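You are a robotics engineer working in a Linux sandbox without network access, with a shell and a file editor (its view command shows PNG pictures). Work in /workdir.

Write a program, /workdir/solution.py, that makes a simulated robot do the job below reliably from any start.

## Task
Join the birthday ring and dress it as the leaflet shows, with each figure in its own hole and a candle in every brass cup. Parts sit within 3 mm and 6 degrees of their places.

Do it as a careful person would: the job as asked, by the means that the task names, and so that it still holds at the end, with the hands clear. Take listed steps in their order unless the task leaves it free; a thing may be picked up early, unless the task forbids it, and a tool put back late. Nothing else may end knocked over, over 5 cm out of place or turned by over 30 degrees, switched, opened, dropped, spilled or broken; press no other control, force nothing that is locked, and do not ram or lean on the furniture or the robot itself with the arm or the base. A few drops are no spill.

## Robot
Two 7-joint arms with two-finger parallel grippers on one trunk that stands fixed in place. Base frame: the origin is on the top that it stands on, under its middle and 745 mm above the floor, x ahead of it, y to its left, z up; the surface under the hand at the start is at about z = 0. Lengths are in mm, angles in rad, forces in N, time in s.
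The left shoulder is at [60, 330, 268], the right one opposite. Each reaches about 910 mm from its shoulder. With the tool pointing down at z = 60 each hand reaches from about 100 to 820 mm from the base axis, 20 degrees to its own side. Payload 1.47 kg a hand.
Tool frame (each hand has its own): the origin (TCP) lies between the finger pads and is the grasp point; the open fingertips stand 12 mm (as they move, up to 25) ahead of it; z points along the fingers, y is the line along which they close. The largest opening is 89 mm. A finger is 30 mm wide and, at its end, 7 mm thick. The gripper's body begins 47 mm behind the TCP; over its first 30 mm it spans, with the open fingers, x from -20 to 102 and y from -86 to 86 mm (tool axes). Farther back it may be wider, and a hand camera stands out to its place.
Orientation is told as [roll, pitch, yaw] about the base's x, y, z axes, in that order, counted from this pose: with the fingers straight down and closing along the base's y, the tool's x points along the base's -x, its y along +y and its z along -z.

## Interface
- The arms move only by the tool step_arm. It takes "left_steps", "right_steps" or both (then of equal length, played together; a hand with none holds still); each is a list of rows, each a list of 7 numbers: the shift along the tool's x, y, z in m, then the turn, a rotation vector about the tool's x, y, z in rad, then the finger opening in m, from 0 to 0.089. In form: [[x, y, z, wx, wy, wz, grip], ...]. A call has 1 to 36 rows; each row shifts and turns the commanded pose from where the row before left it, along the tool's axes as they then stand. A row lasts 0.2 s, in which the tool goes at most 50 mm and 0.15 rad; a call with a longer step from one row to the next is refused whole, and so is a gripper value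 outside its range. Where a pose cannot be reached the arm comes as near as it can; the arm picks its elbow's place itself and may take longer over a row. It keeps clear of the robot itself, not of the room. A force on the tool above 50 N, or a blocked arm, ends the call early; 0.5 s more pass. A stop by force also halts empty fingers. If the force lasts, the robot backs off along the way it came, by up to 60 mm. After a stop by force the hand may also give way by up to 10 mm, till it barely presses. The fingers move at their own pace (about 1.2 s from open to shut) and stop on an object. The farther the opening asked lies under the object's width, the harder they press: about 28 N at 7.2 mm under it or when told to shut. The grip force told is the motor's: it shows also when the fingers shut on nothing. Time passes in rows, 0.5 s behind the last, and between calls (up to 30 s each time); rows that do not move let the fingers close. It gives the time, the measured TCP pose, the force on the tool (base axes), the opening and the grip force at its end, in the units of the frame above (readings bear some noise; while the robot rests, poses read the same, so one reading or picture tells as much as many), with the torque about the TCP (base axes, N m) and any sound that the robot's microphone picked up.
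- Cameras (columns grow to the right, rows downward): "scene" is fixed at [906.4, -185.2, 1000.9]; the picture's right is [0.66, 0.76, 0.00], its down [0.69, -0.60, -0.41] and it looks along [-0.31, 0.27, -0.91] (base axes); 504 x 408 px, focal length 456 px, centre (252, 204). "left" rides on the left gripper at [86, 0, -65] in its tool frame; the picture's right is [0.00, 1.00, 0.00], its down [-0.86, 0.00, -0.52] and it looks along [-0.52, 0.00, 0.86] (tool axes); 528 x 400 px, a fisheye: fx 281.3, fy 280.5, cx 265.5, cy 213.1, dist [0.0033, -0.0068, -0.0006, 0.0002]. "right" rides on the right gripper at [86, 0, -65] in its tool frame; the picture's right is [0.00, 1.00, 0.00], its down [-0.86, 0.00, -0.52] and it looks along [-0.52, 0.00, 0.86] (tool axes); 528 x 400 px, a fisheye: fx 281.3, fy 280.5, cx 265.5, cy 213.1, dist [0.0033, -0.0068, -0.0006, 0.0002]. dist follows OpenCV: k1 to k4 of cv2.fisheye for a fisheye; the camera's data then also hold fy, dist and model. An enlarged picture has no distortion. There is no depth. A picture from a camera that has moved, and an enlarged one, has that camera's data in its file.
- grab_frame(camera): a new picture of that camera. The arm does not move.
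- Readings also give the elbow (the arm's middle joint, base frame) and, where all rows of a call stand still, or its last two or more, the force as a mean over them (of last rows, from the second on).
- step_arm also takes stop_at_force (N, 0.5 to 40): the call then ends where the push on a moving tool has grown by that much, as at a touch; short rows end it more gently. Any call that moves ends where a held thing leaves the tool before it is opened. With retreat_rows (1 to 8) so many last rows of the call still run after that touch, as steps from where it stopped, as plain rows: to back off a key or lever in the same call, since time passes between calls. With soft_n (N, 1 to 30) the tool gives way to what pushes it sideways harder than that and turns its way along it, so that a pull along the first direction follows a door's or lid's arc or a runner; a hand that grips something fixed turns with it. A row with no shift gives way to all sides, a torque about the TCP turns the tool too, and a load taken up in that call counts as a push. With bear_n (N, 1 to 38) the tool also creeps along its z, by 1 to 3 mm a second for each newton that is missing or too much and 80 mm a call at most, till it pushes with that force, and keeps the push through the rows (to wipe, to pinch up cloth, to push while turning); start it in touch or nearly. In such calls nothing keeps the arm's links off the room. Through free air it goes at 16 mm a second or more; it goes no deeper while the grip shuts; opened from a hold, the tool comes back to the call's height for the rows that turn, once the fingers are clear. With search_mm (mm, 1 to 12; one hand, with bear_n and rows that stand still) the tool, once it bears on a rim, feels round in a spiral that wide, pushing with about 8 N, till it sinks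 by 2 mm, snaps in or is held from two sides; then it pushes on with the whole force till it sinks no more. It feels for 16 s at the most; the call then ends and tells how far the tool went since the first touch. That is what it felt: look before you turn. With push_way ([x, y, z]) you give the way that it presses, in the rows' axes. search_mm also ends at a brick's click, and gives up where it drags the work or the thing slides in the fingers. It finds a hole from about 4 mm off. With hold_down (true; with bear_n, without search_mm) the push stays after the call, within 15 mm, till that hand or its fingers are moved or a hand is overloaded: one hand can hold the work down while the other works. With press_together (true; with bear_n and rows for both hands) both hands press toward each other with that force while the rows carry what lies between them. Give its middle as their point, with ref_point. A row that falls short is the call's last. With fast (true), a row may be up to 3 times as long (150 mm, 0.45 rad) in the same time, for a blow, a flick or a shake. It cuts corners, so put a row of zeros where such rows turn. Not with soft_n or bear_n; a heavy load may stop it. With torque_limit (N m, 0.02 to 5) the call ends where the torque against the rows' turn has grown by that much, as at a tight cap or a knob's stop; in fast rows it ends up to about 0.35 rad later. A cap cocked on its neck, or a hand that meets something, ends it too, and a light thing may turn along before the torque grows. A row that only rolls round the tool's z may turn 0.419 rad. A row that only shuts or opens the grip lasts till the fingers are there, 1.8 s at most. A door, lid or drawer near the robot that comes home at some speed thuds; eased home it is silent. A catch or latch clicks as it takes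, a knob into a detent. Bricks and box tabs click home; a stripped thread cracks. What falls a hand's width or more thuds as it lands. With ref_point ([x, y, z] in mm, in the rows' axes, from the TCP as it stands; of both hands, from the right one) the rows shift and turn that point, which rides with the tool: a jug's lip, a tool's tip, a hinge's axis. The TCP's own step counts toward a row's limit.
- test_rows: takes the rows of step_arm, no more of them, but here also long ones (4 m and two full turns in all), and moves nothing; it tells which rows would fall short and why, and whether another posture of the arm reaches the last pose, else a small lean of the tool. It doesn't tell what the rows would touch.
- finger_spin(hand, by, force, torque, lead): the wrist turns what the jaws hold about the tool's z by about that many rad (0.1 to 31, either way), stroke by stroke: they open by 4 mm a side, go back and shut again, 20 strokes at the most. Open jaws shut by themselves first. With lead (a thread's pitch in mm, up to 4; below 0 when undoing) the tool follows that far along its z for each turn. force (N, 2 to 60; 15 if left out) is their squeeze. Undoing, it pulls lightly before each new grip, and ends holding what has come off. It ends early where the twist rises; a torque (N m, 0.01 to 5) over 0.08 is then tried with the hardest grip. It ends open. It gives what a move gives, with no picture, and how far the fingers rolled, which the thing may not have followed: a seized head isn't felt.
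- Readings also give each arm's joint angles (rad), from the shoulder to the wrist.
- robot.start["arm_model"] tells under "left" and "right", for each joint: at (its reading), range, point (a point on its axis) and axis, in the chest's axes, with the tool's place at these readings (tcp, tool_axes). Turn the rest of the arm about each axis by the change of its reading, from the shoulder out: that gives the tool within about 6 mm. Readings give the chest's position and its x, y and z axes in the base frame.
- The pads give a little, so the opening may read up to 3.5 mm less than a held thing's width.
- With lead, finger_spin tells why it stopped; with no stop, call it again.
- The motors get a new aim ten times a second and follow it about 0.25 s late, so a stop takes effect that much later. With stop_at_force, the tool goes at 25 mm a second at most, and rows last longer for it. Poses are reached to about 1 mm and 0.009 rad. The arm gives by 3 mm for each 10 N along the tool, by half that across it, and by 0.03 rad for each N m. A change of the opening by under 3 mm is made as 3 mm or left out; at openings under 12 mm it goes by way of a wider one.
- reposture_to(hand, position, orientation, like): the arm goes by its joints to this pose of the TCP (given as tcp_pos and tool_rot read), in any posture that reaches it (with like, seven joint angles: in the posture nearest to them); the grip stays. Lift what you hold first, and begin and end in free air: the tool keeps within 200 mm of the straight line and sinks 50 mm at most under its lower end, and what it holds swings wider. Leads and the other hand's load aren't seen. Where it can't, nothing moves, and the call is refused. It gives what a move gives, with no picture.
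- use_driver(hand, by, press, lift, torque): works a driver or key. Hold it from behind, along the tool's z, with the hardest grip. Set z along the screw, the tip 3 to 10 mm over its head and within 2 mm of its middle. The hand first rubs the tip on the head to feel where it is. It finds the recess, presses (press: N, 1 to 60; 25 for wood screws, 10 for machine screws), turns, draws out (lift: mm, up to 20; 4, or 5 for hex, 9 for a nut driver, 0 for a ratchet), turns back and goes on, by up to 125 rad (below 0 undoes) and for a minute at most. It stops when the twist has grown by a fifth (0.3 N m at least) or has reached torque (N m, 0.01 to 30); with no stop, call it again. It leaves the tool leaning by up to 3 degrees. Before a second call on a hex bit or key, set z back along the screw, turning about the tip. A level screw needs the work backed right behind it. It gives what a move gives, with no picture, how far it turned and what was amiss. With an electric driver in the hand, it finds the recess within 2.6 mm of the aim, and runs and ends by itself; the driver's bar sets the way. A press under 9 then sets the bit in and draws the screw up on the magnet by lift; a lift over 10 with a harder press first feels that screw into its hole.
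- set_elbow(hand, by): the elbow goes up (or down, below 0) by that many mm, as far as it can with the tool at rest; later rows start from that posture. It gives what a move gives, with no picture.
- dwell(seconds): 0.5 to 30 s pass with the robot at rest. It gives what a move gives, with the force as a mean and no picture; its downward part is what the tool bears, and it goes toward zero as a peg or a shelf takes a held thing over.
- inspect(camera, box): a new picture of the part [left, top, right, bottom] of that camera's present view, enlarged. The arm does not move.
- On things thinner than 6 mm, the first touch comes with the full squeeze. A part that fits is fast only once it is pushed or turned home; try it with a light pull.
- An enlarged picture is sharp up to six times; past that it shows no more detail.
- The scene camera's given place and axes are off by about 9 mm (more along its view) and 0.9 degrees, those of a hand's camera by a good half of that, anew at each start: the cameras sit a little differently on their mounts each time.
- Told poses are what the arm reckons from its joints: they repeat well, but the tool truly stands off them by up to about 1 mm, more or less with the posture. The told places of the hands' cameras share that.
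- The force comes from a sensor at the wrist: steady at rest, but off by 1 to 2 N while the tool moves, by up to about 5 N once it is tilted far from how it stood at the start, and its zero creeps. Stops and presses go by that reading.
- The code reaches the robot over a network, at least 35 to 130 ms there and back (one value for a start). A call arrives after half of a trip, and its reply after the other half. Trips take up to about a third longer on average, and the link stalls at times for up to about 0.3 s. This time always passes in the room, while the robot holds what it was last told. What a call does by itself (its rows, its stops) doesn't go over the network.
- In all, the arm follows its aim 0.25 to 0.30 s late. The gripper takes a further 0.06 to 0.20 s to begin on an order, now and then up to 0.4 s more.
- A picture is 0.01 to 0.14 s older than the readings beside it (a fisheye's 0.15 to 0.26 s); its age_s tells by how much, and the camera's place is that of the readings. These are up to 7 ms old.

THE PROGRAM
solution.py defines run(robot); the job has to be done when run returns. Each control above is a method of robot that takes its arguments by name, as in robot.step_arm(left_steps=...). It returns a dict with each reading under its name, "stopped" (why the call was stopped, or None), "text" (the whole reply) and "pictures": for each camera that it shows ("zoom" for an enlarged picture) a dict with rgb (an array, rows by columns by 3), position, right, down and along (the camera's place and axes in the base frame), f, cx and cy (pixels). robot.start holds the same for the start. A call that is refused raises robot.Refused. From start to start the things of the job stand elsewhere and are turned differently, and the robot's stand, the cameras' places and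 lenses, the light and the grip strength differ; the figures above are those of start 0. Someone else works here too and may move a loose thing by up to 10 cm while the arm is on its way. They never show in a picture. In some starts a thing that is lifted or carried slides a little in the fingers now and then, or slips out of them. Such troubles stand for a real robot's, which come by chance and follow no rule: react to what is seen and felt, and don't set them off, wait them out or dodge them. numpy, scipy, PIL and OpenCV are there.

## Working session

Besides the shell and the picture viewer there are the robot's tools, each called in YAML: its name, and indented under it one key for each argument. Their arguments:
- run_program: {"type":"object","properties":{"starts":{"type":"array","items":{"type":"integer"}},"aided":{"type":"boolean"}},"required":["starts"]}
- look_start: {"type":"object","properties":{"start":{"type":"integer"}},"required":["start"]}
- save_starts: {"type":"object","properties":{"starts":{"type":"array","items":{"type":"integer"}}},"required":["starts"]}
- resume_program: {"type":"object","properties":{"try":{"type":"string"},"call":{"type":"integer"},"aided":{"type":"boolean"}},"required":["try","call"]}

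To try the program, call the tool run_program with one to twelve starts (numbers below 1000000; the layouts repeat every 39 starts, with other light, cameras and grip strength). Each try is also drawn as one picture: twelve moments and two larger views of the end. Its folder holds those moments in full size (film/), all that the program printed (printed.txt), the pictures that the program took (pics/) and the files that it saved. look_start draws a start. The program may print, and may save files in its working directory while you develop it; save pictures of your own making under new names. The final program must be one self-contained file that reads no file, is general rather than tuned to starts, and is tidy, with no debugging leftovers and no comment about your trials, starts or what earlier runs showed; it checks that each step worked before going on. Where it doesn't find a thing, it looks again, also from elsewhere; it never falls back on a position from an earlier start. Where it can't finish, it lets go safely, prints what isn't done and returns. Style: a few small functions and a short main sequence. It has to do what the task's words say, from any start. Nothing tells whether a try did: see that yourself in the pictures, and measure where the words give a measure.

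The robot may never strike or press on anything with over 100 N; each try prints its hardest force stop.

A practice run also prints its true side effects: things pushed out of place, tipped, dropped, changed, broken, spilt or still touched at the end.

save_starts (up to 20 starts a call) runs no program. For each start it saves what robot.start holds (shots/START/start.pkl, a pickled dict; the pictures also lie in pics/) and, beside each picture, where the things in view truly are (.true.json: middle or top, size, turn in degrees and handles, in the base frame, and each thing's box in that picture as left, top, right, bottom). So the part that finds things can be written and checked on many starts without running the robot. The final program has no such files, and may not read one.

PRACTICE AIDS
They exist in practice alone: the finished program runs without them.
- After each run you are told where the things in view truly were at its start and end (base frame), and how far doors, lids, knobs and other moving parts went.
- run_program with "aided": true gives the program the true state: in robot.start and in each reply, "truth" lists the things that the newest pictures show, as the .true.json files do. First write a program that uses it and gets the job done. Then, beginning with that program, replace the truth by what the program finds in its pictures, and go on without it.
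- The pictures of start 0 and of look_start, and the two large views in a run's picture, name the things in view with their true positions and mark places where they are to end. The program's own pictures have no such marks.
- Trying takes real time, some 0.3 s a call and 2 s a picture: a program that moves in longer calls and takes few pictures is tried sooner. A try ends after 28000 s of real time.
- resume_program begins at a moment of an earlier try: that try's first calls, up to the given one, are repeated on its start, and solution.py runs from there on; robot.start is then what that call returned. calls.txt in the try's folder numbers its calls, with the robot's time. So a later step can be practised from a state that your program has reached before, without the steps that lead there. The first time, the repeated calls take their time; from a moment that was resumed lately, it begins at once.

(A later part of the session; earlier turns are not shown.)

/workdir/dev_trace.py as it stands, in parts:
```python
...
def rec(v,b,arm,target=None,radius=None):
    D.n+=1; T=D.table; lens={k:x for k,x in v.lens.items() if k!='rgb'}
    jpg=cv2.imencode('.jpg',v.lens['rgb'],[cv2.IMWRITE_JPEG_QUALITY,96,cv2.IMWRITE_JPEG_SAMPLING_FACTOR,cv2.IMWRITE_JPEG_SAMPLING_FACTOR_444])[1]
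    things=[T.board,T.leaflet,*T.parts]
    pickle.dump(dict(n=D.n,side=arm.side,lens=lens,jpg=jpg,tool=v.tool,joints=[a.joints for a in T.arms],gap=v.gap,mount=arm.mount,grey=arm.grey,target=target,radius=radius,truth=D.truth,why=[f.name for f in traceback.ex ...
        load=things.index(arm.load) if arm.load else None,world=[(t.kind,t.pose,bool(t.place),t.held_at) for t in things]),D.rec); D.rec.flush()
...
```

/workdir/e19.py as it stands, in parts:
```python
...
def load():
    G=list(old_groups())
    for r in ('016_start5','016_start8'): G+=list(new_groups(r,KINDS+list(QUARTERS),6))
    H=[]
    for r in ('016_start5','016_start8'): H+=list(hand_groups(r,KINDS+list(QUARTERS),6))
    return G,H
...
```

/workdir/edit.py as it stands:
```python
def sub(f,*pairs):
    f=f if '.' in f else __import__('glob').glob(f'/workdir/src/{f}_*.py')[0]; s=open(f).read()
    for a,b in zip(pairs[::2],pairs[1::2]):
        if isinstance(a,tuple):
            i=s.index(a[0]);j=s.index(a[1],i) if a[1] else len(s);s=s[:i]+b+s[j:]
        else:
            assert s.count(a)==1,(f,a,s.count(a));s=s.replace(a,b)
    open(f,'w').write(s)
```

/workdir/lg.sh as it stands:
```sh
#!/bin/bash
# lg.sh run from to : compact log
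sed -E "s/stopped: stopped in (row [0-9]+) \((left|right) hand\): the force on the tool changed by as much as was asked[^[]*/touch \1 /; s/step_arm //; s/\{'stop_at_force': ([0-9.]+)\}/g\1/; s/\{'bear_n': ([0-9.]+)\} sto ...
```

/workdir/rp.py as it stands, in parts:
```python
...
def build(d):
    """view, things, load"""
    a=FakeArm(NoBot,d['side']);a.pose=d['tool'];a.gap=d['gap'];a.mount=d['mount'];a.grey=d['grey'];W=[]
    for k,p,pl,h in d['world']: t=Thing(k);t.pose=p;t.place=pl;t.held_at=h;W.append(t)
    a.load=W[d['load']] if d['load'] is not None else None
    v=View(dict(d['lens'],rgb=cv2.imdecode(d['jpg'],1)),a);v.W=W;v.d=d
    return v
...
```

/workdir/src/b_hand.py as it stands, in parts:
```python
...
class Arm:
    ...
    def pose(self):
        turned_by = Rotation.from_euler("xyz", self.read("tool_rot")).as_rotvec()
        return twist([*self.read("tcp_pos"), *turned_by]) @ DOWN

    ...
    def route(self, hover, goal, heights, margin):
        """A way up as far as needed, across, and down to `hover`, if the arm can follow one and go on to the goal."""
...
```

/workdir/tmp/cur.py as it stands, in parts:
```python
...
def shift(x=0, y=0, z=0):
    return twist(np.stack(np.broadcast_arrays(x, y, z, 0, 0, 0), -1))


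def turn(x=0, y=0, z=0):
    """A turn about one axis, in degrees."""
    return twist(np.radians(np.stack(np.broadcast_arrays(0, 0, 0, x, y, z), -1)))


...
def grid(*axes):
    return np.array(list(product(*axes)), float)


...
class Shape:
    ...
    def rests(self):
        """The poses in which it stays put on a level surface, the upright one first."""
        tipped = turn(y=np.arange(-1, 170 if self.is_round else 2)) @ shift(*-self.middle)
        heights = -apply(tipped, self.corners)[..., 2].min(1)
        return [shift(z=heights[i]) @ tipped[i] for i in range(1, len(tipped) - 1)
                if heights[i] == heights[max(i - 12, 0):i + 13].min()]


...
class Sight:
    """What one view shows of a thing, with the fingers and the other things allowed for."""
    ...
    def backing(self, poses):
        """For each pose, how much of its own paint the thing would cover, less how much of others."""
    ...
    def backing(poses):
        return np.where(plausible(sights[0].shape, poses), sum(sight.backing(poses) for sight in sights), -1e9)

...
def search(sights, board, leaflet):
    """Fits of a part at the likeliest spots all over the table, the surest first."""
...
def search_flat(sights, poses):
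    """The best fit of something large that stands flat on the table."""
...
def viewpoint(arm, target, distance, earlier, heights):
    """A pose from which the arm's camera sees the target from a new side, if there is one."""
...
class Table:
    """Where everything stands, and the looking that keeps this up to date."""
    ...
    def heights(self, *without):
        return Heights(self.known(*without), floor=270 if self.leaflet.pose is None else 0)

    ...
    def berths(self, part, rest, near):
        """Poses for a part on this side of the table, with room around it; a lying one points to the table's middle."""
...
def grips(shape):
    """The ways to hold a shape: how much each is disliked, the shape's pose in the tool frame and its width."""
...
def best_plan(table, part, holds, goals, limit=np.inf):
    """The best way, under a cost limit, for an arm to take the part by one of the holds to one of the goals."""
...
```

run_program:
  starts: [472,475,485,487,488,490,493,495,497,501,503,506]
  aided: true

```text
start 472: the program ran to its end; ended at 3281 s after 984 calls; force stops 0; side effects: none; picture: runs/037_start472/film.png
truly, at the start (base frame, mm): yellow ring quarter middle [618.0, -384.0, 19.0], turned 105.0 degrees; red ring quarter middle [734.0, -362.0, 18.0], turned -92.0 degrees; blue ring quarter middle [474.0, -365.0, 19.0], turned 90.0 degrees; brass candle cup middle [676.0, -60.0, 23.0], turned 7.0 degrees; brass candle cup middle [625.0, 116.0, 24.0], turned 1.0 degrees; brass candle cup middle [560.0, 243.0, 14.0], turned -40.0 degrees; brass candle cup middle [702.0, 57.0, 23.0], turned -105.0 degrees; birthday candle middle [470.0, -6.0, 49.0], turned 90.0 degrees; birthday candle middle [470.0, 48.0,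 49.0], turned 90.0 degrees; birthday candle middle [470.0, 102.0, 49.0], turned 90.0 degrees; birthday candle middle [470.0, 156.0, 49.0], turned 90.0 degrees; turned toadstool figure middle [560.0, 102.0, 40.0], turned 90.0 degrees; turned fir figure middle [489.0, -256.0, 44.0], turned 156.0 degrees; turned acorn figure middle [497.0, 209.0, 39.0], turned -178.0 degrees; turned gnome figure middle [733.0, 167.0, 17.0], turned -123.0 degrees; birthday ring leaflet middle [287.0, -168.0, 133.0], turned 87.0 degrees
truly, at the end (base frame, mm): yellow ring quarter middle [544.0, -221.0, 19.0], turned 179.0 degrees; red ring quarter middle [615.0, -151.0, 19.0], turned -91.0 degrees; blue ring quarter middle [546.0, -81.0, 19.0], turned 0.0 degrees; brass candle cup middle [472.0, -120.0, 31.0], turned -15.0 degrees; brass candle cup middle [617.0, -182.0, 31.0], turned -39.0 degrees; brass candle cup middle [576.0, -79.0, 31.0], turned -80.0 degrees; brass candle cup middle [514.0, -223.0, 31.0], turned -119.0 degrees; birthday candle middle [472.0, -120.0, 71.0], turned 81.0 degrees; birthday candle middle [514.0, -223.0, 71.0], turned 63.0 degrees; birthday candle middle [618.0, -182.0, 71.0], turned 41.0 degrees; birthday candle middle [576.0, -79.0, 71.0], turned 30.0 degrees; turned toadstool figure middle [472.0, -180.0, 46.0], turned 52.0 degrees; turned fir figure middle [574.0, -224.0, 52.0], turned 118.0 degrees; turned acorn figure middle [618.0, -122.0, 47.0], turned -103.0 degrees; turned gnome figure middle [515.0, -78.0, 53.0], turned -149.0 degrees
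Setback: there is no way to take the red quarter.
Setback: the cup is not where it was.

start 475: the program ran to its end; ended at 1692 s after 745 calls; force stops 0; side effects: none; picture: runs/037_start475/film.png
truly, at the start (base frame, mm): yellow ring quarter middle [579.0, -303.0, 19.0], turned 97.0 degrees; red ring quarter middle [721.0, -24.0, 19.0], turned -125.0 degrees; blue ring quarter middle [436.0, -242.0, 19.0], turned -99.0 degrees; brass candle cup middle [744.0, 133.0, 13.0], turned 81.0 degrees; brass candle cup middle [699.0, 247.0, 23.0], turned 71.0 degrees; brass candle cup middle [681.0, 303.0, 23.0], turned 100.0 degrees; brass candle cup middle [570.0, 332.0, 24.0], turned 168.0 degrees; birthday candle middle [470.0, 144.0, 49.0], turned 90.0 degrees; birthday candle middle [470.0, 198.0, 49.0], turned 90.0 degrees; birthday candle middle [470.0, 252.0, 49.0], turned 90.0 degrees; birthday candle middle [470.0, 306.0, 49.0], turned 90.0 degrees; turned toadstool figure middle [486.0, 364.0, 38.0], turned -27.0 degrees; turned fir figure middle [624.0, 91.0, 23.0], turned 46.0 degrees; turned acorn figure middle [633.0, 378.0, 30.0], turned 58.0 degrees; turned gnome figure middle [566.0, 403.0, 36.0], turned -76.0 degrees; birthday ring leaflet middle [285.0, 0.0, 133.0], turned 90.0 degrees
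truly, at the end (base frame, mm): yellow ring quarter middle [545.0, -71.0, 19.0], turned 180.0 degrees; red ring quarter middle [617.0, 0.0, 19.0], turned -90.0 degrees; blue ring quarter middle [547.0, 71.0, 19.0], turned 0.0 degrees; brass candle cup middle [472.0, 30.0, 31.0], turned -10.0 degrees; brass candle cup middle [515.0, -74.0, 31.0], turned 13.0 degrees; brass candle cup middle [619.0, -30.0, 31.0], turned 36.0 degrees; brass candle cup middle [577.0, 73.0, 31.0], turned 117.0 degrees; birthday candle middle [472.0, 30.0, 71.0], turned 77.0 degrees; birthday candle middle [516.0, -74.0, 71.0], turned 52.0 degrees; birthday candle middle [620.0, -30.0, 71.0], turned 44.0 degrees; birthday candle middle [577.0, 74.0, 71.0], turned 51.0 degrees; turned toadstool figure middle [472.0, -30.0, 46.0], turned -58.0 degrees; turned fir figure middle [575.0, -73.0, 52.0], turned -98.0 degrees; turned acorn figure middle [620.0, 30.0, 47.0], turned -3.0 degrees; turned gnome figure middle [517.0, 74.0, 53.0], turned -132.0 degrees

start 485: the program ran to its end; ended at 2328 s after 961 calls; force stops 0; side effects: none; picture: runs/037_start485/film.png
truly, at the start (base frame, mm): yellow ring quarter middle [564.0, -266.0, 19.0], turned 80.0 degrees; red ring quarter middle [721.0, -244.0, 19.0], turned 96.0 degrees; blue ring quarter middle [474.0, -215.0, 19.0], turned 90.0 degrees; brass candle cup middle [746.0, 237.0, 13.0], turned 85.0 degrees; brass candle cup middle [610.0, 223.0, 23.0], turned -123.0 degrees; brass candle cup middle [703.0, 291.0, 23.0], turned -11.0 degrees; brass candle cup middle [615.0, 290.0, 23.0], turned 147.0 degrees; birthday candle middle [470.0, 144.0, 49.0], turned 90.0 degrees; birthday candle middle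 [470.0, 198.0, 49.0], turned 90.0 degrees; birthday candle middle [470.0, 252.0, 49.0], turned 90.0 degrees; birthday candle middle [470.0, 306.0, 49.0], turned 90.0 degrees; turned toadstool figure middle [522.0, 267.0, 38.0], turned 135.0 degrees; turned fir figure middle [658.0, 66.0, 44.0], turned 133.0 degrees; turned acorn figure middle [652.0, 353.0, 39.0], turned 151.0 degrees; turned gnome figure middle [552.0, 427.0, 12.0], turned -5.0 degrees; green ring quarter middle [475.0, 0.0, 19.0], turned 90.0 degrees
truly, at the end (base frame, mm): yellow ring quarter middle [543.0, -70.0, 19.0], turned 180.0 degrees; red ring quarter middle [613.0, 0.0, 19.0], turned -91.0 degrees; blue ring quarter middle [543.0, 71.0, 19.0], turned -1.0 degrees; brass candle cup middle [615.0, -30.0, 31.0], turned 7.0 degrees; brass candle cup middle [470.0, 31.0, 31.0], turned -159.0 degrees; brass candle cup middle [574.0, 73.0, 31.0], turned -54.0 degrees; brass candle cup middle [512.0, -73.0, 31.0], turned 88.0 degrees; birthday candle middle [470.0, 31.0, 71.0], turned 80.0 degrees; birthday candle middle [511.0, -73.0, 71.0], turned 55.0 degrees; birthday candle middle [615.0, -30.0, 71.0], turned 87.0 degrees; birthday candle middle [574.0, 73.0, 71.0], turned 58.0 degrees; turned toadstool figure middle [469.0, -29.0, 46.0], turned 82.0 degrees; turned fir figure middle [573.0, -73.0, 52.0], turned 113.0 degrees; turned acorn figure middle [616.0, 30.0, 47.0], turned 102.0 degrees; turned gnome figure middle [513.0, 74.0, 53.0], turned 97.0 degrees
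Setback: the toadstool is not where it was.
Setback: the fingers did not shut on the toadstool.
Setback: there is no way to set the toadstool down.

start 487: the program ran to its end; ended at 1748 s after 759 calls; force stops 0; side effects: none; picture: runs/037_start487/film.png
truly, at the start (base frame, mm): yellow ring quarter middle [519.0, -265.0, 19.0], turned 90.0 degrees; red ring quarter middle [686.0, -278.0, 18.0], turned 70.0 degrees; blue ring quarter middle [409.0, -218.0, 19.0], turned -123.0 degrees; brass candle cup middle [711.0, -31.0, 14.0], turned -85.0 degrees; brass candle cup middle [652.0, 198.0, 23.0], turned 80.0 degrees; brass candle cup middle [535.0, 158.0, 24.0], turned -144.0 degrees; brass candle cup middle [650.0, 334.0, 14.0], turned 53.0 degrees; birthday candle middle [420.0, 94.0, 49.0], turned 90.0 degrees; birthday candle middle [420.0, 148.0, 49.0], turned 90.0 degrees; birthday candle middle [420.0, 202.0, 49.0], turned 90.0 degrees; birthday candle middle [420.0, 256.0, 49.0], turned 90.0 degrees; turned toadstool figure middle [514.0, 334.0, 29.0], turned 96.0 degrees; turned fir figure middle [668.0, -96.0, 44.0], turned -149.0 degrees; turned acorn figure middle [466.0, 352.0, 14.0], turned 14.0 degrees; turned gnome figure middle [551.0, 267.0, 45.0], turned 149.0 degrees; green ring quarter middle [425.0, -50.0, 19.0], turned 90.0 degrees
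truly, at the end (base frame, mm): yellow ring quarter middle [496.0, -120.0, 19.0], turned 179.0 degrees; red ring quarter middle [567.0, -50.0, 19.0], turned -90.0 degrees; blue ring quarter middle [496.0, 22.0, 19.0], turned 0.0 degrees; brass candle cup middle [465.0, -123.0, 31.0], turned 52.0 degrees; brass candle cup middle [569.0, -80.0, 31.0], turned 33.0 degrees; brass candle cup middle [423.0, -19.0, 31.0], turned -174.0 degrees; brass candle cup middle [527.0, 24.0, 31.0], turned -2.0 degrees; birthday candle middle [423.0, -19.0, 71.0], turned 70.0 degrees; birthday candle middle [465.0, -123.0, 71.0], turned 49.0 degrees; birthday candle middle [569.0, -80.0, 71.0], turned 40.0 degrees; birthday candle middle [527.0, 24.0, 71.0], turned 53.0 degrees; turned toadstool figure middle [422.0, -79.0, 46.0], turned 36.0 degrees; turned fir figure middle [526.0, -124.0, 52.0], turned -173.0 degrees; turned acorn figure middle [570.0, -20.0, 47.0], turned 128.0 degrees; turned gnome figure middle [466.0, 25.0, 53.0], turned 106.0 degrees

start 488: the program ran to its end; ended at 2452 s after 1060 calls; force stops 0; side effects: none; picture: runs/037_start488/film.png
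truly, at the start (base frame, mm): yellow ring quarter middle [698.0, -457.0, 19.0], turned 41.0 degrees; red ring quarter middle [706.0, -266.0, 19.0], turned 48.0 degrees; blue ring quarter middle [472.0, -338.0, 19.0], turned 60.0 degrees; brass candle cup middle [763.0, -145.0, 14.0], turned 68.0 degrees; brass candle cup middle [687.0, 250.0, 14.0], turned 26.0 degrees; brass candle cup middle [696.0, 49.0, 23.0], turned 168.0 degrees; brass candle cup middle [596.0, 229.0, 14.0], turned -52.0 degrees; birthday candle middle [470.0, -6.0, 49.0], turned 90.0 degrees; birthday candle middle [470.0, 48.0, 49.0], turned 90.0 degrees; birthday candle middle [470.0, 102.0, 49.0], turned 90.0 degrees; birthday candle middle [470.0, 156.0, 49.0], turned 90.0 degrees; turned toadstool figure middle [594.0, 135.0, 38.0], turned 124.0 degrees; turned fir figure middle [587.0, 25.0, 31.0], turned -121.0 degrees; turned acorn figure middle [698.0, 102.0, 39.0], turned -48.0 degrees; turned gnome figure middle [528.0, 270.0, 12.0], turned 163.0 degrees; birthday ring leaflet middle [278.0, -117.0, 133.0], turned 93.0 degrees
truly, at the end (base frame, mm): yellow ring quarter middle [541.0, -225.0, 19.0], turned 176.0 degrees; red ring quarter middle [616.0, -158.0, 19.0], turned -93.0 degrees; blue ring quarter middle [548.0, -84.0, 19.0], turned -3.0 degrees; brass candle cup middle [510.0, -226.0, 31.0], turned -101.0 degrees; brass candle cup middle [578.0, -83.0, 31.0], turned 140.0 degrees; brass candle cup middle [474.0, -120.0, 31.0], turned 126.0 degrees; brass candle cup middle [617.0, -189.0, 31.0], turned -101.0 degrees; birthday candle middle [474.0, -120.0, 71.0], turned 72.0 degrees; birthday candle middle [510.0, -226.0, 71.0], turned 51.0 degrees; birthday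 candle middle [617.0, -189.0, 71.0], turned 33.0 degrees; birthday candle middle [578.0, -83.0, 71.0], turned 37.0 degrees; turned toadstool figure middle [471.0, -180.0, 46.0], turned 75.0 degrees; turned fir figure middle [571.0, -230.0, 52.0], turned 3.0 degrees; turned acorn figure middle [620.0, -129.0, 47.0], turned -62.0 degrees; turned gnome figure middle [518.0, -80.0, 53.0], turned -115.0 degrees
Setback: the red quarter does not go into its place.
Setback: the red quarter has slipped.

start 490: the program ran to its end; ended at 2485 s after 748 calls; force stops 0; side effects: none; picture: runs/037_start490/film.png
truly, at the start (base frame, mm): yellow ring quarter middle [631.0, -313.0, 19.0], turned -34.0 degrees; red ring quarter middle [725.0, -3.0, 19.0], turned 72.0 degrees; blue ring quarter middle [457.0, -372.0, 19.0], turned -64.0 degrees; brass candle cup middle [724.0, 310.0, 23.0], turned 4.0 degrees; brass candle cup middle [659.0, 317.0, 23.0], turned 17.0 degrees; brass candle cup middle [704.0, 222.0, 23.0], turned 144.0 degrees; brass candle cup middle [650.0, 256.0, 25.0], turned 90.0 degrees; birthday candle middle [470.0, 94.0, 49.0], turned 90.0 degrees; birthday candle middle [470.0, 148.0, 49.0], turned 90.0 degrees; birthday candle middle [470.0, 202.0, 49.0], turned 90.0 degrees; birthday candle middle [470.0, 256.0, 49.0], turned 90.0 degrees; turned toadstool figure middle [518.0, 225.0, 38.0], turned 97.0 degrees; turned fir figure middle [618.0, 7.0, 23.0], turned -177.0 degrees; turned acorn figure middle [527.0, 352.0, 30.0], turned 46.0 degrees; turned gnome figure middle [610.0, 290.0, 45.0], turned -91.0 degrees; green ring quarter middle [475.0, -50.0, 19.0], turned 90.0 degrees
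truly, at the end (base frame, mm): yellow ring quarter middle [544.0, -119.0, 19.0], turned 180.0 degrees; red ring quarter middle [615.0, -48.0, 19.0], turned -90.0 degrees; blue ring quarter middle [544.0, 22.0, 19.0], turned 0.0 degrees; brass candle cup middle [574.0, 25.0, 31.0], turned -39.0 degrees; brass candle cup middle [618.0, -79.0, 31.0], turned -43.0 degrees; brass candle cup middle [514.0, -122.0, 31.0], turned 85.0 degrees; brass candle cup middle [472.0, -18.0, 31.0], turned 37.0 degrees; birthday candle middle [472.0, -18.0, 71.0], turned 75.0 degrees; birthday candle middle [513.0, -122.0, 71.0], turned 43.0 degrees; birthday candle middle [618.0, -80.0, 71.0], turned 39.0 degrees; birthday candle middle [574.0, 26.0, 71.0], turned 50.0 degrees; turned toadstool figure middle [471.0, -79.0, 46.0], turned 75.0 degrees; turned fir figure middle [574.0, -122.0, 52.0], turned 173.0 degrees; turned acorn figure middle [618.0, -18.0, 47.0], turned 15.0 degrees; turned gnome figure middle [515.0, 25.0, 53.0], turned -142.0 degrees

start 493: the program did not end by itself; ended at 106 s after 43 calls; force stops 0; side effects: none; picture: runs/037_start493/film.png
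truly, at the start (base frame, mm): yellow ring quarter middle [574.0, -297.0, 19.0], turned 180.0 degrees; red ring quarter middle [634.0, -212.0, 19.0], turned 179.0 degrees; blue ring quarter middle [424.0, -315.0, 19.0], turned 90.0 degrees; brass candle cup middle [568.0, 72.0, 23.0], turned -179.0 degrees; brass candle cup middle [458.0, 229.0, 23.0], turned 60.0 degrees; brass candle cup middle [597.0, 302.0, 14.0], turned -13.0 degrees; brass candle cup middle [532.0, 229.0, 24.0], turned 153.0 degrees; birthday candle middle [420.0, 44.0, 49.0], turned 90.0 degrees; birthday candle middle [420.0, 98.0, 49.0], turned 90.0 degrees; birthday candle middle [420.0, 152.0, 49.0], turned 90.0 degrees; birthday candle middle [420.0, 206.0, 49.0], turned 90.0 degrees; turned toadstool figure middle [524.0, 300.0, 29.0], turned 53.0 degrees; turned fir figure middle [639.0, -60.0, 44.0], turned 107.0 degrees; turned acorn figure middle [650.0, 160.0, 39.0], turned 133.0 degrees; turned gnome figure middle [570.0, 128.0, 45.0], turned -148.0 degrees; birthday ring leaflet middle [228.0, -41.0, 133.0], turned 84.0 degrees
truly, at the end (base frame, mm): yellow ring quarter middle [574.0, -297.0, 19.0], turned 180.0 degrees; red ring quarter middle [634.0, -212.0, 19.0], turned 179.0 degrees; blue ring quarter middle [424.0, -315.0, 19.0], turned 90.0 degrees; brass candle cup middle [568.0, 72.0, 23.0], turned -179.0 degrees; brass candle cup middle [458.0, 229.0, 23.0], turned 60.0 degrees; brass candle cup middle [597.0, 302.0, 14.0], turned -13.0 degrees; brass candle cup middle [532.0, 229.0, 24.0], turned 153.0 degrees; birthday candle middle [420.0, 44.0, 49.0], turned 90.0 degrees; birthday candle middle [420.0, 98.0, 49.0], turned 90.0 degrees; birthday candle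 middle [420.0, 152.0, 49.0], turned 90.0 degrees; birthday candle middle [420.0, 206.0, 49.0], turned 90.0 degrees; turned toadstool figure middle [524.0, 300.0, 29.0], turned 53.0 degrees; turned fir figure middle [639.0, -60.0, 44.0], turned 107.0 degrees; turned acorn figure middle [650.0, 160.0, 39.0], turned 133.0 degrees; turned gnome figure middle [570.0, 128.0, 45.0], turned -148.0 degrees; birthday ring kit board middle [525.0, -100.0, 12.0], turned 90.0 degrees

start 495: the program ran to its end; ended at 2248 s after 915 calls; force stops 0; side effects: none; picture: runs/037_start495/film.png
truly, at the start (base frame, mm): yellow ring quarter middle [569.0, -165.0, 19.0], turned 90.0 degrees; red ring quarter middle [700.0, -73.0, 19.0], turned -150.0 degrees; blue ring quarter middle [459.0, -191.0, 19.0], turned -107.0 degrees; brass candle cup middle [718.0, 406.0, 23.0], turned -47.0 degrees; brass candle cup middle [618.0, 337.0, 23.0], turned -84.0 degrees; brass candle cup middle [555.0, 432.0, 14.0], turned -65.0 degrees; brass candle cup middle [703.0, 256.0, 23.0], turned -159.0 degrees; birthday candle middle [470.0, 194.0, 49.0], turned 90.0 degrees; birthday candle middle [470.0, 248.0, 49.0], turned 90.0 degrees; birthday candle middle [470.0, 302.0, 49.0], turned 90.0 degrees; birthday candle middle [470.0, 356.0, 49.0], turned 90.0 degrees; turned toadstool figure middle [638.0, 450.0, 29.0], turned 50.0 degrees; turned fir figure middle [360.0, 334.0, 14.0], turned 73.0 degrees; turned acorn figure middle [492.0, 391.0, 39.0], turned 8.0 degrees; turned gnome figure middle [562.0, 414.0, 34.0], turned 141.0 degrees; birthday ring leaflet middle [289.0, 51.0, 133.0], turned 89.0 degrees
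truly, at the end (base frame, mm): yellow ring quarter middle [546.0, -21.0, 19.0], turned 180.0 degrees; red ring quarter middle [617.0, 49.0, 19.0], turned -90.0 degrees; blue ring quarter middle [546.0, 119.0, 19.0], turned 0.0 degrees; brass candle cup middle [619.0, 19.0, 31.0], turned -114.0 degrees; brass candle cup middle [515.0, -23.0, 31.0], turned -141.0 degrees; brass candle cup middle [576.0, 122.0, 31.0], turned -121.0 degrees; brass candle cup middle [473.0, 80.0, 31.0], turned 177.0 degrees; birthday candle middle [473.0, 79.0, 71.0], turned 78.0 degrees; birthday candle middle [515.0, -23.0, 71.0], turned 47.0 degrees; birthday candle middle [620.0, 19.0, 71.0], turned 81.0 degrees; birthday candle middle [576.0, 122.0, 71.0], turned 74.0 degrees; turned toadstool figure middle [473.0, 19.0, 46.0], turned -31.0 degrees; turned fir figure middle [576.0, -24.0, 52.0], turned 53.0 degrees; turned acorn figure middle [619.0, 79.0, 47.0], turned -5.0 degrees; turned gnome figure middle [516.0, 122.0, 53.0], turned 81.0 degrees
Setback: there is no way to take the cup.
Setback: no gnome is to be found.

start 497: the program ran to its end; ended at 1954 s after 818 calls; force stops 0; side effects: none; picture: runs/037_start497/film.png
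truly, at the start (base frame, mm): yellow ring quarter middle [577.0, -80.0, 19.0], turned 168.0 degrees; red ring quarter middle [658.0, -334.0, 19.0], turned 136.0 degrees; blue ring quarter middle [368.0, -451.0, 19.0], turned -33.0 degrees; brass candle cup middle [696.0, -170.0, 13.0], turned -121.0 degrees; brass candle cup middle [557.0, 166.0, 23.0], turned 61.0 degrees; brass candle cup middle [620.0, 209.0, 23.0], turned 156.0 degrees; brass candle cup middle [600.0, 102.0, 25.0], turned -39.0 degrees; birthday candle middle [420.0, -6.0, 49.0], turned 90.0 degrees; birthday candle middle [420.0, 48.0, 49.0], turned 90.0 degrees; birthday candle middle [420.0, 102.0, 49.0], turned 90.0 degrees; birthday candle middle [420.0, 156.0, 49.0], turned 90.0 degrees; turned toadstool figure middle [510.0, 102.0, 40.0], turned 90.0 degrees; turned fir figure middle [462.0, -5.0, 44.0], turned -52.0 degrees; turned acorn figure middle [650.0, 71.0, 39.0], turned -67.0 degrees; turned gnome figure middle [510.0, 48.0, 47.0], turned 90.0 degrees; green ring quarter middle [425.0, -150.0, 19.0], turned 90.0 degrees
truly, at the end (base frame, mm): yellow ring quarter middle [495.0, -219.0, 19.0], turned -180.0 degrees; red ring quarter middle [565.0, -148.0, 19.0], turned -90.0 degrees; blue ring quarter middle [493.0, -78.0, 19.0], turned 0.0 degrees; brass candle cup middle [464.0, -222.0, 31.0], turned -111.0 degrees; brass candle cup middle [568.0, -179.0, 31.0], turned 143.0 degrees; brass candle cup middle [524.0, -76.0, 31.0], turned 113.0 degrees; brass candle cup middle [421.0, -119.0, 31.0], turned -78.0 degrees; birthday candle middle [421.0, -118.0, 71.0], turned 86.0 degrees; birthday candle middle [464.0, -222.0, 71.0], turned 35.0 degrees; birthday candle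 middle [568.0, -179.0, 71.0], turned 37.0 degrees; birthday candle middle [524.0, -76.0, 71.0], turned 53.0 degrees; turned toadstool figure middle [422.0, -179.0, 46.0], turned 60.0 degrees; turned fir figure middle [525.0, -221.0, 52.0], turned -83.0 degrees; turned acorn figure middle [567.0, -118.0, 47.0], turned -91.0 degrees; turned gnome figure middle [463.0, -76.0, 53.0], turned 74.0 degrees
Setback: the blue quarter has slipped.

start 501: the program did not end by itself; ended at 110 s after 43 calls; force stops 0; side effects: none; picture: runs/037_start501/film.png
truly, at the start (base frame, mm): yellow ring quarter middle [621.0, -311.0, 19.0], turned 86.0 degrees; red ring quarter middle [706.0, 14.0, 19.0], turned 159.0 degrees; blue ring quarter middle [517.0, -176.0, 19.0], turned 68.0 degrees; brass candle cup middle [721.0, -137.0, 23.0], turned -115.0 degrees; brass candle cup middle [478.0, 348.0, 23.0], turned -59.0 degrees; brass candle cup middle [701.0, 341.0, 23.0], turned 3.0 degrees; brass candle cup middle [585.0, 380.0, 14.0], turned 117.0 degrees; birthday candle middle [470.0, 144.0, 49.0], turned 90.0 degrees; birthday candle middle [470.0, 198.0, 49.0], turned 90.0 degrees; birthday candle middle [470.0, 252.0, 49.0], turned 90.0 degrees; birthday candle middle [470.0, 306.0, 49.0], turned 90.0 degrees; turned toadstool figure middle [560.0, 252.0, 40.0], turned 90.0 degrees; turned fir figure middle [351.0, 358.0, 14.0], turned -87.0 degrees; turned acorn figure middle [690.0, 273.0, 39.0], turned -76.0 degrees; turned gnome figure middle [607.0, 287.0, 45.0], turned -5.0 degrees; green ring quarter middle [475.0, 0.0, 19.0], turned 90.0 degrees
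truly, at the end (base frame, mm): yellow ring quarter middle [621.0, -311.0, 19.0], turned 86.0 degrees; red ring quarter middle [706.0, 14.0, 19.0], turned 159.0 degrees; blue ring quarter middle [517.0, -176.0, 19.0], turned 68.0 degrees; brass candle cup middle [721.0, -137.0, 23.0], turned -115.0 degrees; brass candle cup middle [478.0, 348.0, 23.0], turned -59.0 degrees; brass candle cup middle [701.0, 341.0, 23.0], turned 3.0 degrees; brass candle cup middle [585.0, 380.0, 14.0], turned 117.0 degrees; birthday candle middle [470.0, 144.0, 49.0], turned 90.0 degrees; birthday candle middle [470.0, 198.0, 49.0], turned 90.0 degrees; birthday candle middle [470.0, 252.0, 49.0], turned 90.0 degrees; birthday candle middle [470.0, 306.0, 49.0], turned 90.0 degrees; turned toadstool figure middle [560.0, 252.0, 40.0], turned 90.0 degrees; turned fir figure middle [351.0, 358.0, 14.0], turned -87.0 degrees; turned acorn figure middle [690.0, 273.0, 39.0], turned -76.0 degrees; turned gnome figure middle [607.0, 287.0, 45.0], turned -5.0 degrees; green ring quarter middle [475.0, 0.0, 19.0], turned 90.0 degrees

start 503: the program ran to its end; ended at 1664 s after 739 calls; force stops 0; side effects: none; picture: runs/037_start503/film.png
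truly, at the start (base frame, mm): yellow ring quarter middle [656.0, -42.0, 19.0], turned -13.0 degrees; red ring quarter middle [556.0, -325.0, 19.0], turned -113.0 degrees; blue ring quarter middle [424.0, -265.0, 19.0], turned 90.0 degrees; brass candle cup middle [663.0, 198.0, 23.0], turned -113.0 degrees; brass candle cup middle [600.0, 148.0, 25.0], turned 90.0 degrees; brass candle cup middle [537.0, 335.0, 14.0], turned -25.0 degrees; brass candle cup middle [478.0, 314.0, 23.0], turned 74.0 degrees; birthday candle middle [420.0, 94.0, 49.0], turned 90.0 degrees; birthday candle middle [420.0, 148.0, 49.0], turned 90.0 degrees; birthday candle middle [420.0, 202.0, 49.0], turned 90.0 degrees; birthday candle middle [420.0, 256.0, 49.0], turned 90.0 degrees; turned toadstool figure middle [644.0, 291.0, 38.0], turned -164.0 degrees; turned fir figure middle [653.0, -145.0, 44.0], turned -42.0 degrees; turned acorn figure middle [465.0, 174.0, 39.0], turned -52.0 degrees; turned gnome figure middle [573.0, 199.0, 29.0], turned -57.0 degrees; birthday ring leaflet middle [240.0, -36.0, 133.0], turned 86.0 degrees
truly, at the end (base frame, mm): yellow ring quarter middle [495.0, -119.0, 19.0], turned 180.0 degrees; red ring quarter middle [566.0, -48.0, 19.0], turned -90.0 degrees; blue ring quarter middle [495.0, 23.0, 19.0], turned 0.0 degrees; brass candle cup middle [465.0, -122.0, 31.0], turned -174.0 degrees; brass candle cup middle [422.0, -17.0, 31.0], turned 46.0 degrees; brass candle cup middle [526.0, 25.0, 31.0], turned -83.0 degrees; brass candle cup middle [568.0, -78.0, 31.0], turned 53.0 degrees; birthday candle middle [422.0, -17.0, 71.0], turned 80.0 degrees; birthday candle middle [466.0, -121.0, 71.0], turned 46.0 degrees; birthday candle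 middle [569.0, -78.0, 71.0], turned 36.0 degrees; birthday candle middle [525.0, 25.0, 71.0], turned 57.0 degrees; turned toadstool figure middle [421.0, -78.0, 46.0], turned 53.0 degrees; turned fir figure middle [526.0, -122.0, 52.0], turned -51.0 degrees; turned acorn figure middle [569.0, -18.0, 47.0], turned -81.0 degrees; turned gnome figure middle [465.0, 25.0, 53.0], turned -63.0 degrees

start 506: the program ran to its end; ended at 2632 s after 763 calls; force stops 0; side effects: none; picture: runs/037_start506/film.png
truly, at the start (base frame, mm): yellow ring quarter middle [604.0, -308.0, 19.0], turned -112.0 degrees; red ring quarter middle [634.0, -108.0, 18.0], turned -109.0 degrees; blue ring quarter middle [386.0, -267.0, 19.0], turned 14.0 degrees; brass candle cup middle [488.0, 52.0, 23.0], turned 153.0 degrees; brass candle cup middle [550.0, 198.0, 25.0], turned 90.0 degrees; brass candle cup middle [414.0, 302.0, 23.0], turned -104.0 degrees; brass candle cup middle [524.0, 254.0, 24.0], turned 154.0 degrees; birthday candle middle [370.0, 144.0, 49.0], turned 90.0 degrees; birthday candle middle [370.0, 198.0, 49.0], turned 90.0 degrees; birthday candle middle [370.0, 252.0, 49.0], turned 90.0 degrees; birthday candle middle [370.0, 306.0, 49.0], turned 90.0 degrees; turned toadstool figure middle [460.0, 252.0, 40.0], turned 90.0 degrees; turned fir figure middle [614.0, 256.0, 44.0], turned -135.0 degrees; turned acorn figure middle [545.0, 361.0, 39.0], turned 126.0 degrees; turned gnome figure middle [473.0, 430.0, 12.0], turned 88.0 degrees; green ring quarter middle [375.0, 0.0, 19.0], turned 90.0 degrees
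truly, at the end (base frame, mm): yellow ring quarter middle [446.0, -70.0, 19.0], turned -180.0 degrees; red ring quarter middle [515.0, 2.0, 19.0], turned -89.0 degrees; blue ring quarter middle [444.0, 71.0, 19.0], turned 0.0 degrees; brass candle cup middle [372.0, 30.0, 31.0], turned 143.0 degrees; brass candle cup middle [415.0, -73.0, 31.0], turned 36.0 degrees; brass candle cup middle [475.0, 74.0, 31.0], turned -113.0 degrees; brass candle cup middle [518.0, -29.0, 31.0], turned 130.0 degrees; birthday candle middle [372.0, 30.0, 71.0], turned 78.0 degrees; birthday candle middle [415.0, -73.0, 71.0], turned 44.0 degrees; birthday candle middle [518.0, -29.0, 71.0], turned 137.0 degrees; birthday candle middle [475.0, 74.0, 71.0], turned 106.0 degrees; turned toadstool figure middle [372.0, -30.0, 46.0], turned 66.0 degrees; turned fir figure middle [476.0, -72.0, 52.0], turned 162.0 degrees; turned acorn figure middle [517.0, 32.0, 47.0], turned 72.0 degrees; turned gnome figure middle [414.0, 74.0, 53.0], turned 38.0 degrees
```

```bash
cd /workdir; for s in 493 501; do ls -la runs/037_start$s | head -12; cat runs/037_start$s/printed.txt; tail -3 runs/037_start$s/log.txt | cut -c1-200; tail -2 runs/037_start$s/calls.txt; done; free -m; cat /sys/fs/cgroup/memory.max /sys/fs/cgroup/memory.events /sys/fs/cgroup/memory.peak 2>/dev/null; df -h /workdir /tmp | tail -2; pgrep -fa e65 | head -3; grep -c . tmp/e65_b.txt; grep -h END runs/037_*/log.txt
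```

```text
total 2936
drwxr-xr-x   4 agent agent    4096 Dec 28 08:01 .
drwxr-xr-x 156 agent agent    4096 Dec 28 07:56 ..
-rw-r--r--   1 agent agent     848 Jan  1  1970 calls.txt
drwxr-xr-x   2 agent agent    4096 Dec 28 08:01 film
-rw-r--r--   1 agent agent 1658914 Jan  1  1970 film.png
-rw-r--r--   1 agent agent     161 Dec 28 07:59 log.txt
drwxr-xr-x   2 agent agent    4096 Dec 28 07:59 pics
-rw-r--r--   1 agent agent       0 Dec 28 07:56 printed.txt
-rw-r--r--   1 agent agent 1237659 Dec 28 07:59 rec.pkl
-rw-r--r--   1 agent agent   76961 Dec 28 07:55 solution.py
    89 c37 v10 calibrated [416.1, -99.4, 9.0] t0 h180.0 [err [-0.3, 0.4, -0.0] true tilt 0] [[-0.3, 4.1, 4.5, 0.3, 0.7, -0.6], [4.2, 0.7, 1.8, -0.2, 0.1, -0.2]]
42 106.2 s step_arm
43 106.2 s grab_frame
total 2844
drwxr-xr-x   4 agent agent    4096 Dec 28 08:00 .
drwxr-xr-x 156 agent agent    4096 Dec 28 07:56 ..
-rw-r--r--   1 agent agent     849 Jan  1  1970 calls.txt
drwxr-xr-x   2 agent agent    4096 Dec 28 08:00 film
-rw-r--r--   1 agent agent 1471220 Jan  1  1970 film.png
-rw-r--r--   1 agent agent     161 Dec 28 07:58 log.txt
drwxr-xr-x   2 agent agent    4096 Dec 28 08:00 pics
-rw-r--r--   1 agent agent       0 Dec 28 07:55 printed.txt
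-rw-r--r--   1 agent agent 1332703 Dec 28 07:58 rec.pkl
-rw-r--r--   1 agent agent   76961 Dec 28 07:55 solution.py
    90 c36 v10 calibrated [464.6, -0.4, 9.0] t0 h-179.8 [err [-1.7, -0.5, 0.0] true tilt 0] [[0.7, 3.1, 5.8, 0.4, 0.2, -0.2], [-1.8, 0.3, 1.0, -0.1, 0.7, -0.3]]
42 110.2 s step_arm
43 110.2 s grab_frame
               total        used        free      shared  buff/cache   available
Mem:            3984         899        2655          13         690        3085
Swap:              0           0           0
/dev/vda        252G   14G   68G  17% /
/dev/vda        252G   14G   68G  17% /
11898 timeout 7000 python e65.py 0 2
72
  3281 c984 v248 END cpu 392s
  1692 c745 v182 END cpu 284s
  2328 c961 v253 END cpu 446s
  1748 c759 v183 END cpu 320s
  2452 c1060 v258 END cpu 399s
  2485 c748 v182 END cpu 284s
  2248 c915 v236 END cpu 406s
  1954 c818 v202 END cpu 316s
  1664 c739 v175 END cpu 268s
  2632 c763 v190 END cpu 292s
```

```bash
cd /workdir; cat > e68.py <<'EOF'
"""peak memory of the heavy steps"""
from rp import *
import tracemalloc,resource,cur
def rss(): return resource.getrusage(resource.RUSAGE_SELF).ru_maxrss//1024
print('imports',rss())
f=open('runs/037_start487/rec.pkl','rb');R={}
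for _ in range(26): d=pickle.load(f);R[d['n']]=d
tracemalloc.start()
def step(tag,fn):
    tracemalloc.reset_peak();b=tracemalloc.get_traced_memory()[0];t=time.process_time();o=fn();c,p=tracemalloc.get_traced_memory();print(tag,'peak +%d MB kept +%d MB'%((p-b)>>20,(c-b)>>20),'maxrss',rss(),'%.1fs'%(time.process_time()-t));return o
step('palette',palette)
V=step('views',lambda:[build(R[n]) for n in (11,12)]);W=V[0].W
x,y=grid(range(340,740,20),range(-300,300,20)).T
b=step('board',lambda:search_flat([Sight(v,W[0],[]) for v in V],shift(x,y)))
x,y,yaw=grid(range(-360,-140,20),range(-240,240,20),(-20,-10,0,10,20)).T
l=step('leaflet',lambda:search_flat([Sight(v,W[1],[]) for v in V],b@shift(x,y)@turn(z=yaw)))
x,y,yaw=grid(range(-135,136,15),range(-135,136,15),range(-180,180,15)).T
step('ring',lambda:search_flat([Sight(v,W[2],[]) for v in V],shift(x,y)@W[2].pose@turn(z=yaw)))
V=step('views12',lambda:[build(R[n]) for n in range(13,25)])
step('search',lambda:search([Sight(v,W[10],[W[0],W[1]]) for v in V],b,l))
T=Table(NoBot)
for t,w in zip([T.board,T.leaflet,*T.parts],build(R[26]).W): t.pose=w.pose
p=T.parts[5];B=step('berths',lambda:T.berths(p,p.shape.rests[0],p.middle))
step('plan',lambda:best_plan(T,p,grips(p.shape),B));p=T.parts[2];B=step('berths',lambda:T.berths(p,p.shape.rests[0],p.middle))
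step('plan',lambda:best_plan(T,p,grips(p.shape),B))
a=T.arms[0];step('route',lambda:a.route(shift(z=30)@a.home,a.home,T.heights(),0))
step('viewpoint',lambda:viewpoint(a,np.array([500.,100,20]),200,[],T.heights()))
EOF
python e68.py
```

```text
imports 81
palette peak +98 MB kept +40 MB maxrss 183 0.3s
views peak +15 MB kept +10 MB maxrss 187 0.0s
board peak +151 MB kept +3 MB maxrss 298 4.9s
leaflet peak +319 MB kept +0 MB maxrss 479 5.7s
ring peak +143 MB kept +0 MB maxrss 479 1.1s
views12 peak +70 MB kept +65 MB maxrss 479 0.3s
search peak +69 MB kept +19 MB maxrss 479 5.9s
berths peak +34 MB kept +0 MB maxrss 479 0.1s
plan peak +58 MB kept +1 MB maxrss 479 2.1s
berths peak +32 MB kept +0 MB maxrss 479 0.1s
plan peak +39 MB kept +0 MB maxrss 479 0.6s
route peak +52 MB kept +0 MB maxrss 479 0.5s
viewpoint peak +31 MB kept +0 MB maxrss 479 0.5s
```

```bash
cd /workdir; python - <<'EOF'
from edit import sub
sub('c','''    poses = poses[np.argsort(-backing(poses))[:30]]
''','''    scores = np.concatenate([backing(batch) for batch in np.array_split(poses, len(poses) // 100 + 1)])
    poses = poses[np.argsort(-scores)[:30]]
''')
EOF
python e68.py | tr '\n' ';'; echo
n=$(grep -n "advance toadstool" runs/037_start485/log.txt | head -1 | cut -d: -f1); W=190 ./lg.sh 037_start485 $n $((n+40)) | grep -v "ring 3\|survey\|ring 1"
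```

```text
imports 82;palette peak +98 MB kept +40 MB maxrss 183 0.5s;views peak +15 MB kept +10 MB maxrss 187 0.0s;board peak +72 MB kept +3 MB maxrss 223 4.8s;leaflet peak +69 MB kept +0 MB maxrss 224 5.7s;ring peak +10 MB kept +0 MB maxrss 224 0.9s;views12 peak +70 MB kept +65 MB maxrss 224 0.3s;search peak +56 MB kept +19 MB maxrss 273 4.8s;berths peak +34 MB kept +0 MB maxrss 299 0.1s;plan peak +58 MB kept +1 MB maxrss 313 1.6s;berths peak +32 MB kept +0 MB maxrss 313 0.1s;plan peak +39 MB kept +0 MB maxrss 314 0.5s;route peak +52 MB kept +0 MB maxrss 323 0.4s;viewpoint peak +31 MB kept +0 MB maxrss 323 0.4s;
 1020 c409 v104 == advance toadstool green
 1041 c418 v107 locate toadstool [521.8,267.0,10.5] t0 h115.8 q=0.84 [err [-0.2,0,1.5] T0]
 1041 c418 v107 plan toadstool 24 left cost 0.6 lean 0 phi -0 w37.0 d[ 0. 0. 31.] 0s
 1051 c422 v108 !! SETBACK in take the toadstool is not where it was q=0.00
 1163 c458 v122 find toadstool [513.2,238.7,62.7] t149 h-61.1 [err [0.2,-0.5,0.7] T150]
 1190 c469 v125 fills True cup blue [-0.2,-0.1,-0.6] t0 h-0.0 q=0.84 [err [-1.9,0.6,-0.3] T0]
 1190 c469 v125 == advance toadstool green
 1223 c481 v128 locate toadstool [513.3,238.8,62.2] t150 h122.6 q=0.83 [err [0.1,-0.3,0.1] T150]
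 1223 c481 v128 no plan toadstool 24 limit inf 0s
 1223 c481 v128 move_aside
 1223 c481 v128 no plan toadstool 80 limit inf 0s
 1223 c481 v128 no plan toadstool 80 limit inf 1s
 1223 c481 v128 plan toadstool 80 left cost 6.4 lean 6 phi 179 w44.5 d[ 1. 1. 33.] 8s
 1249 c489 v129 !! SETBACK in take the fingers did not shut on the toadstool q=0.82
 1398 c535 v146 locate gnome [548.2,391.6,14.8] t94 h91.1 q=0.80 [err [0.1,0.3,0.3] T94]
 1398 c535 v146 find gnome [548.2,391.6,14.8] t94 h91.1 [err [0.1,0.3,0.3] T94]
 1422 c547 v149 fills True cup blue [-0.2,-0.2,-1.1] t0 h-0.0 q=0.80 [err [-1.9,0.9,-1.0] T0]
 1422 c547 v149 == advance toadstool green
 1456 c559 v152 locate toadstool [513.1,226.7,66.3] t171 h24.6 q=0.64 [err [0.9,-0.3,-0.3] T172]
 1456 c559 v152 no plan toadstool 24 limit inf 0s
 1456 c559 v152 move_aside
 1456 c559 v152 no plan toadstool 80 limit inf 0s
 1456 c559 v152 no plan toadstool 80 limit inf 2s
 1456 c559 v152 plan toadstool 80 left cost 4.5 lean 5 phi -171 w22.3 d[-3. 0. 33.] 2s
 1476 c567 v153 took toadstool [-0.1,0.3,0,0,0,0] q=0.81 gap 21.6
 1476 c567 v153 set_down
 1487 c571 v154 load [0.9,-1.1,0.2,0.5,2.8,0.1] s=0.55 gap 21.2 [err [0.9,-0.7,-0.4] T171]
 1492 c573 v154 g3 touch row 11 [479.1,-157.5,58.6] [0.5,-0.4,1.0] 21.2 
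 1494 c575 v154 == advance toadstool green
 1524 c587 v157 locate toadstool [477.9,-121.2,55.3] t141 h-4.7 q=0.62 [err [-1.7,5.5,-5.2] T172]
 1524 c587 v157 no plan toadstool 24 limit inf 0s
 1524 c587 v157 move_aside
 1524 c587 v157 no plan toadstool 80 limit inf 0s
 1524 c587 v157 plan toadstool 80 right cost 6.8 lean 41 phi -100 w37.0 d[ 6. 0. 36.] 4s
 1524 c587 v157 no plan toadstool 80 limit -18 0s
 1546 c595 v158 took toadstool [0.2,0.1,0,0,0,0] q=0.59 gap 38.0
 1546 c595 v158 set_down
```

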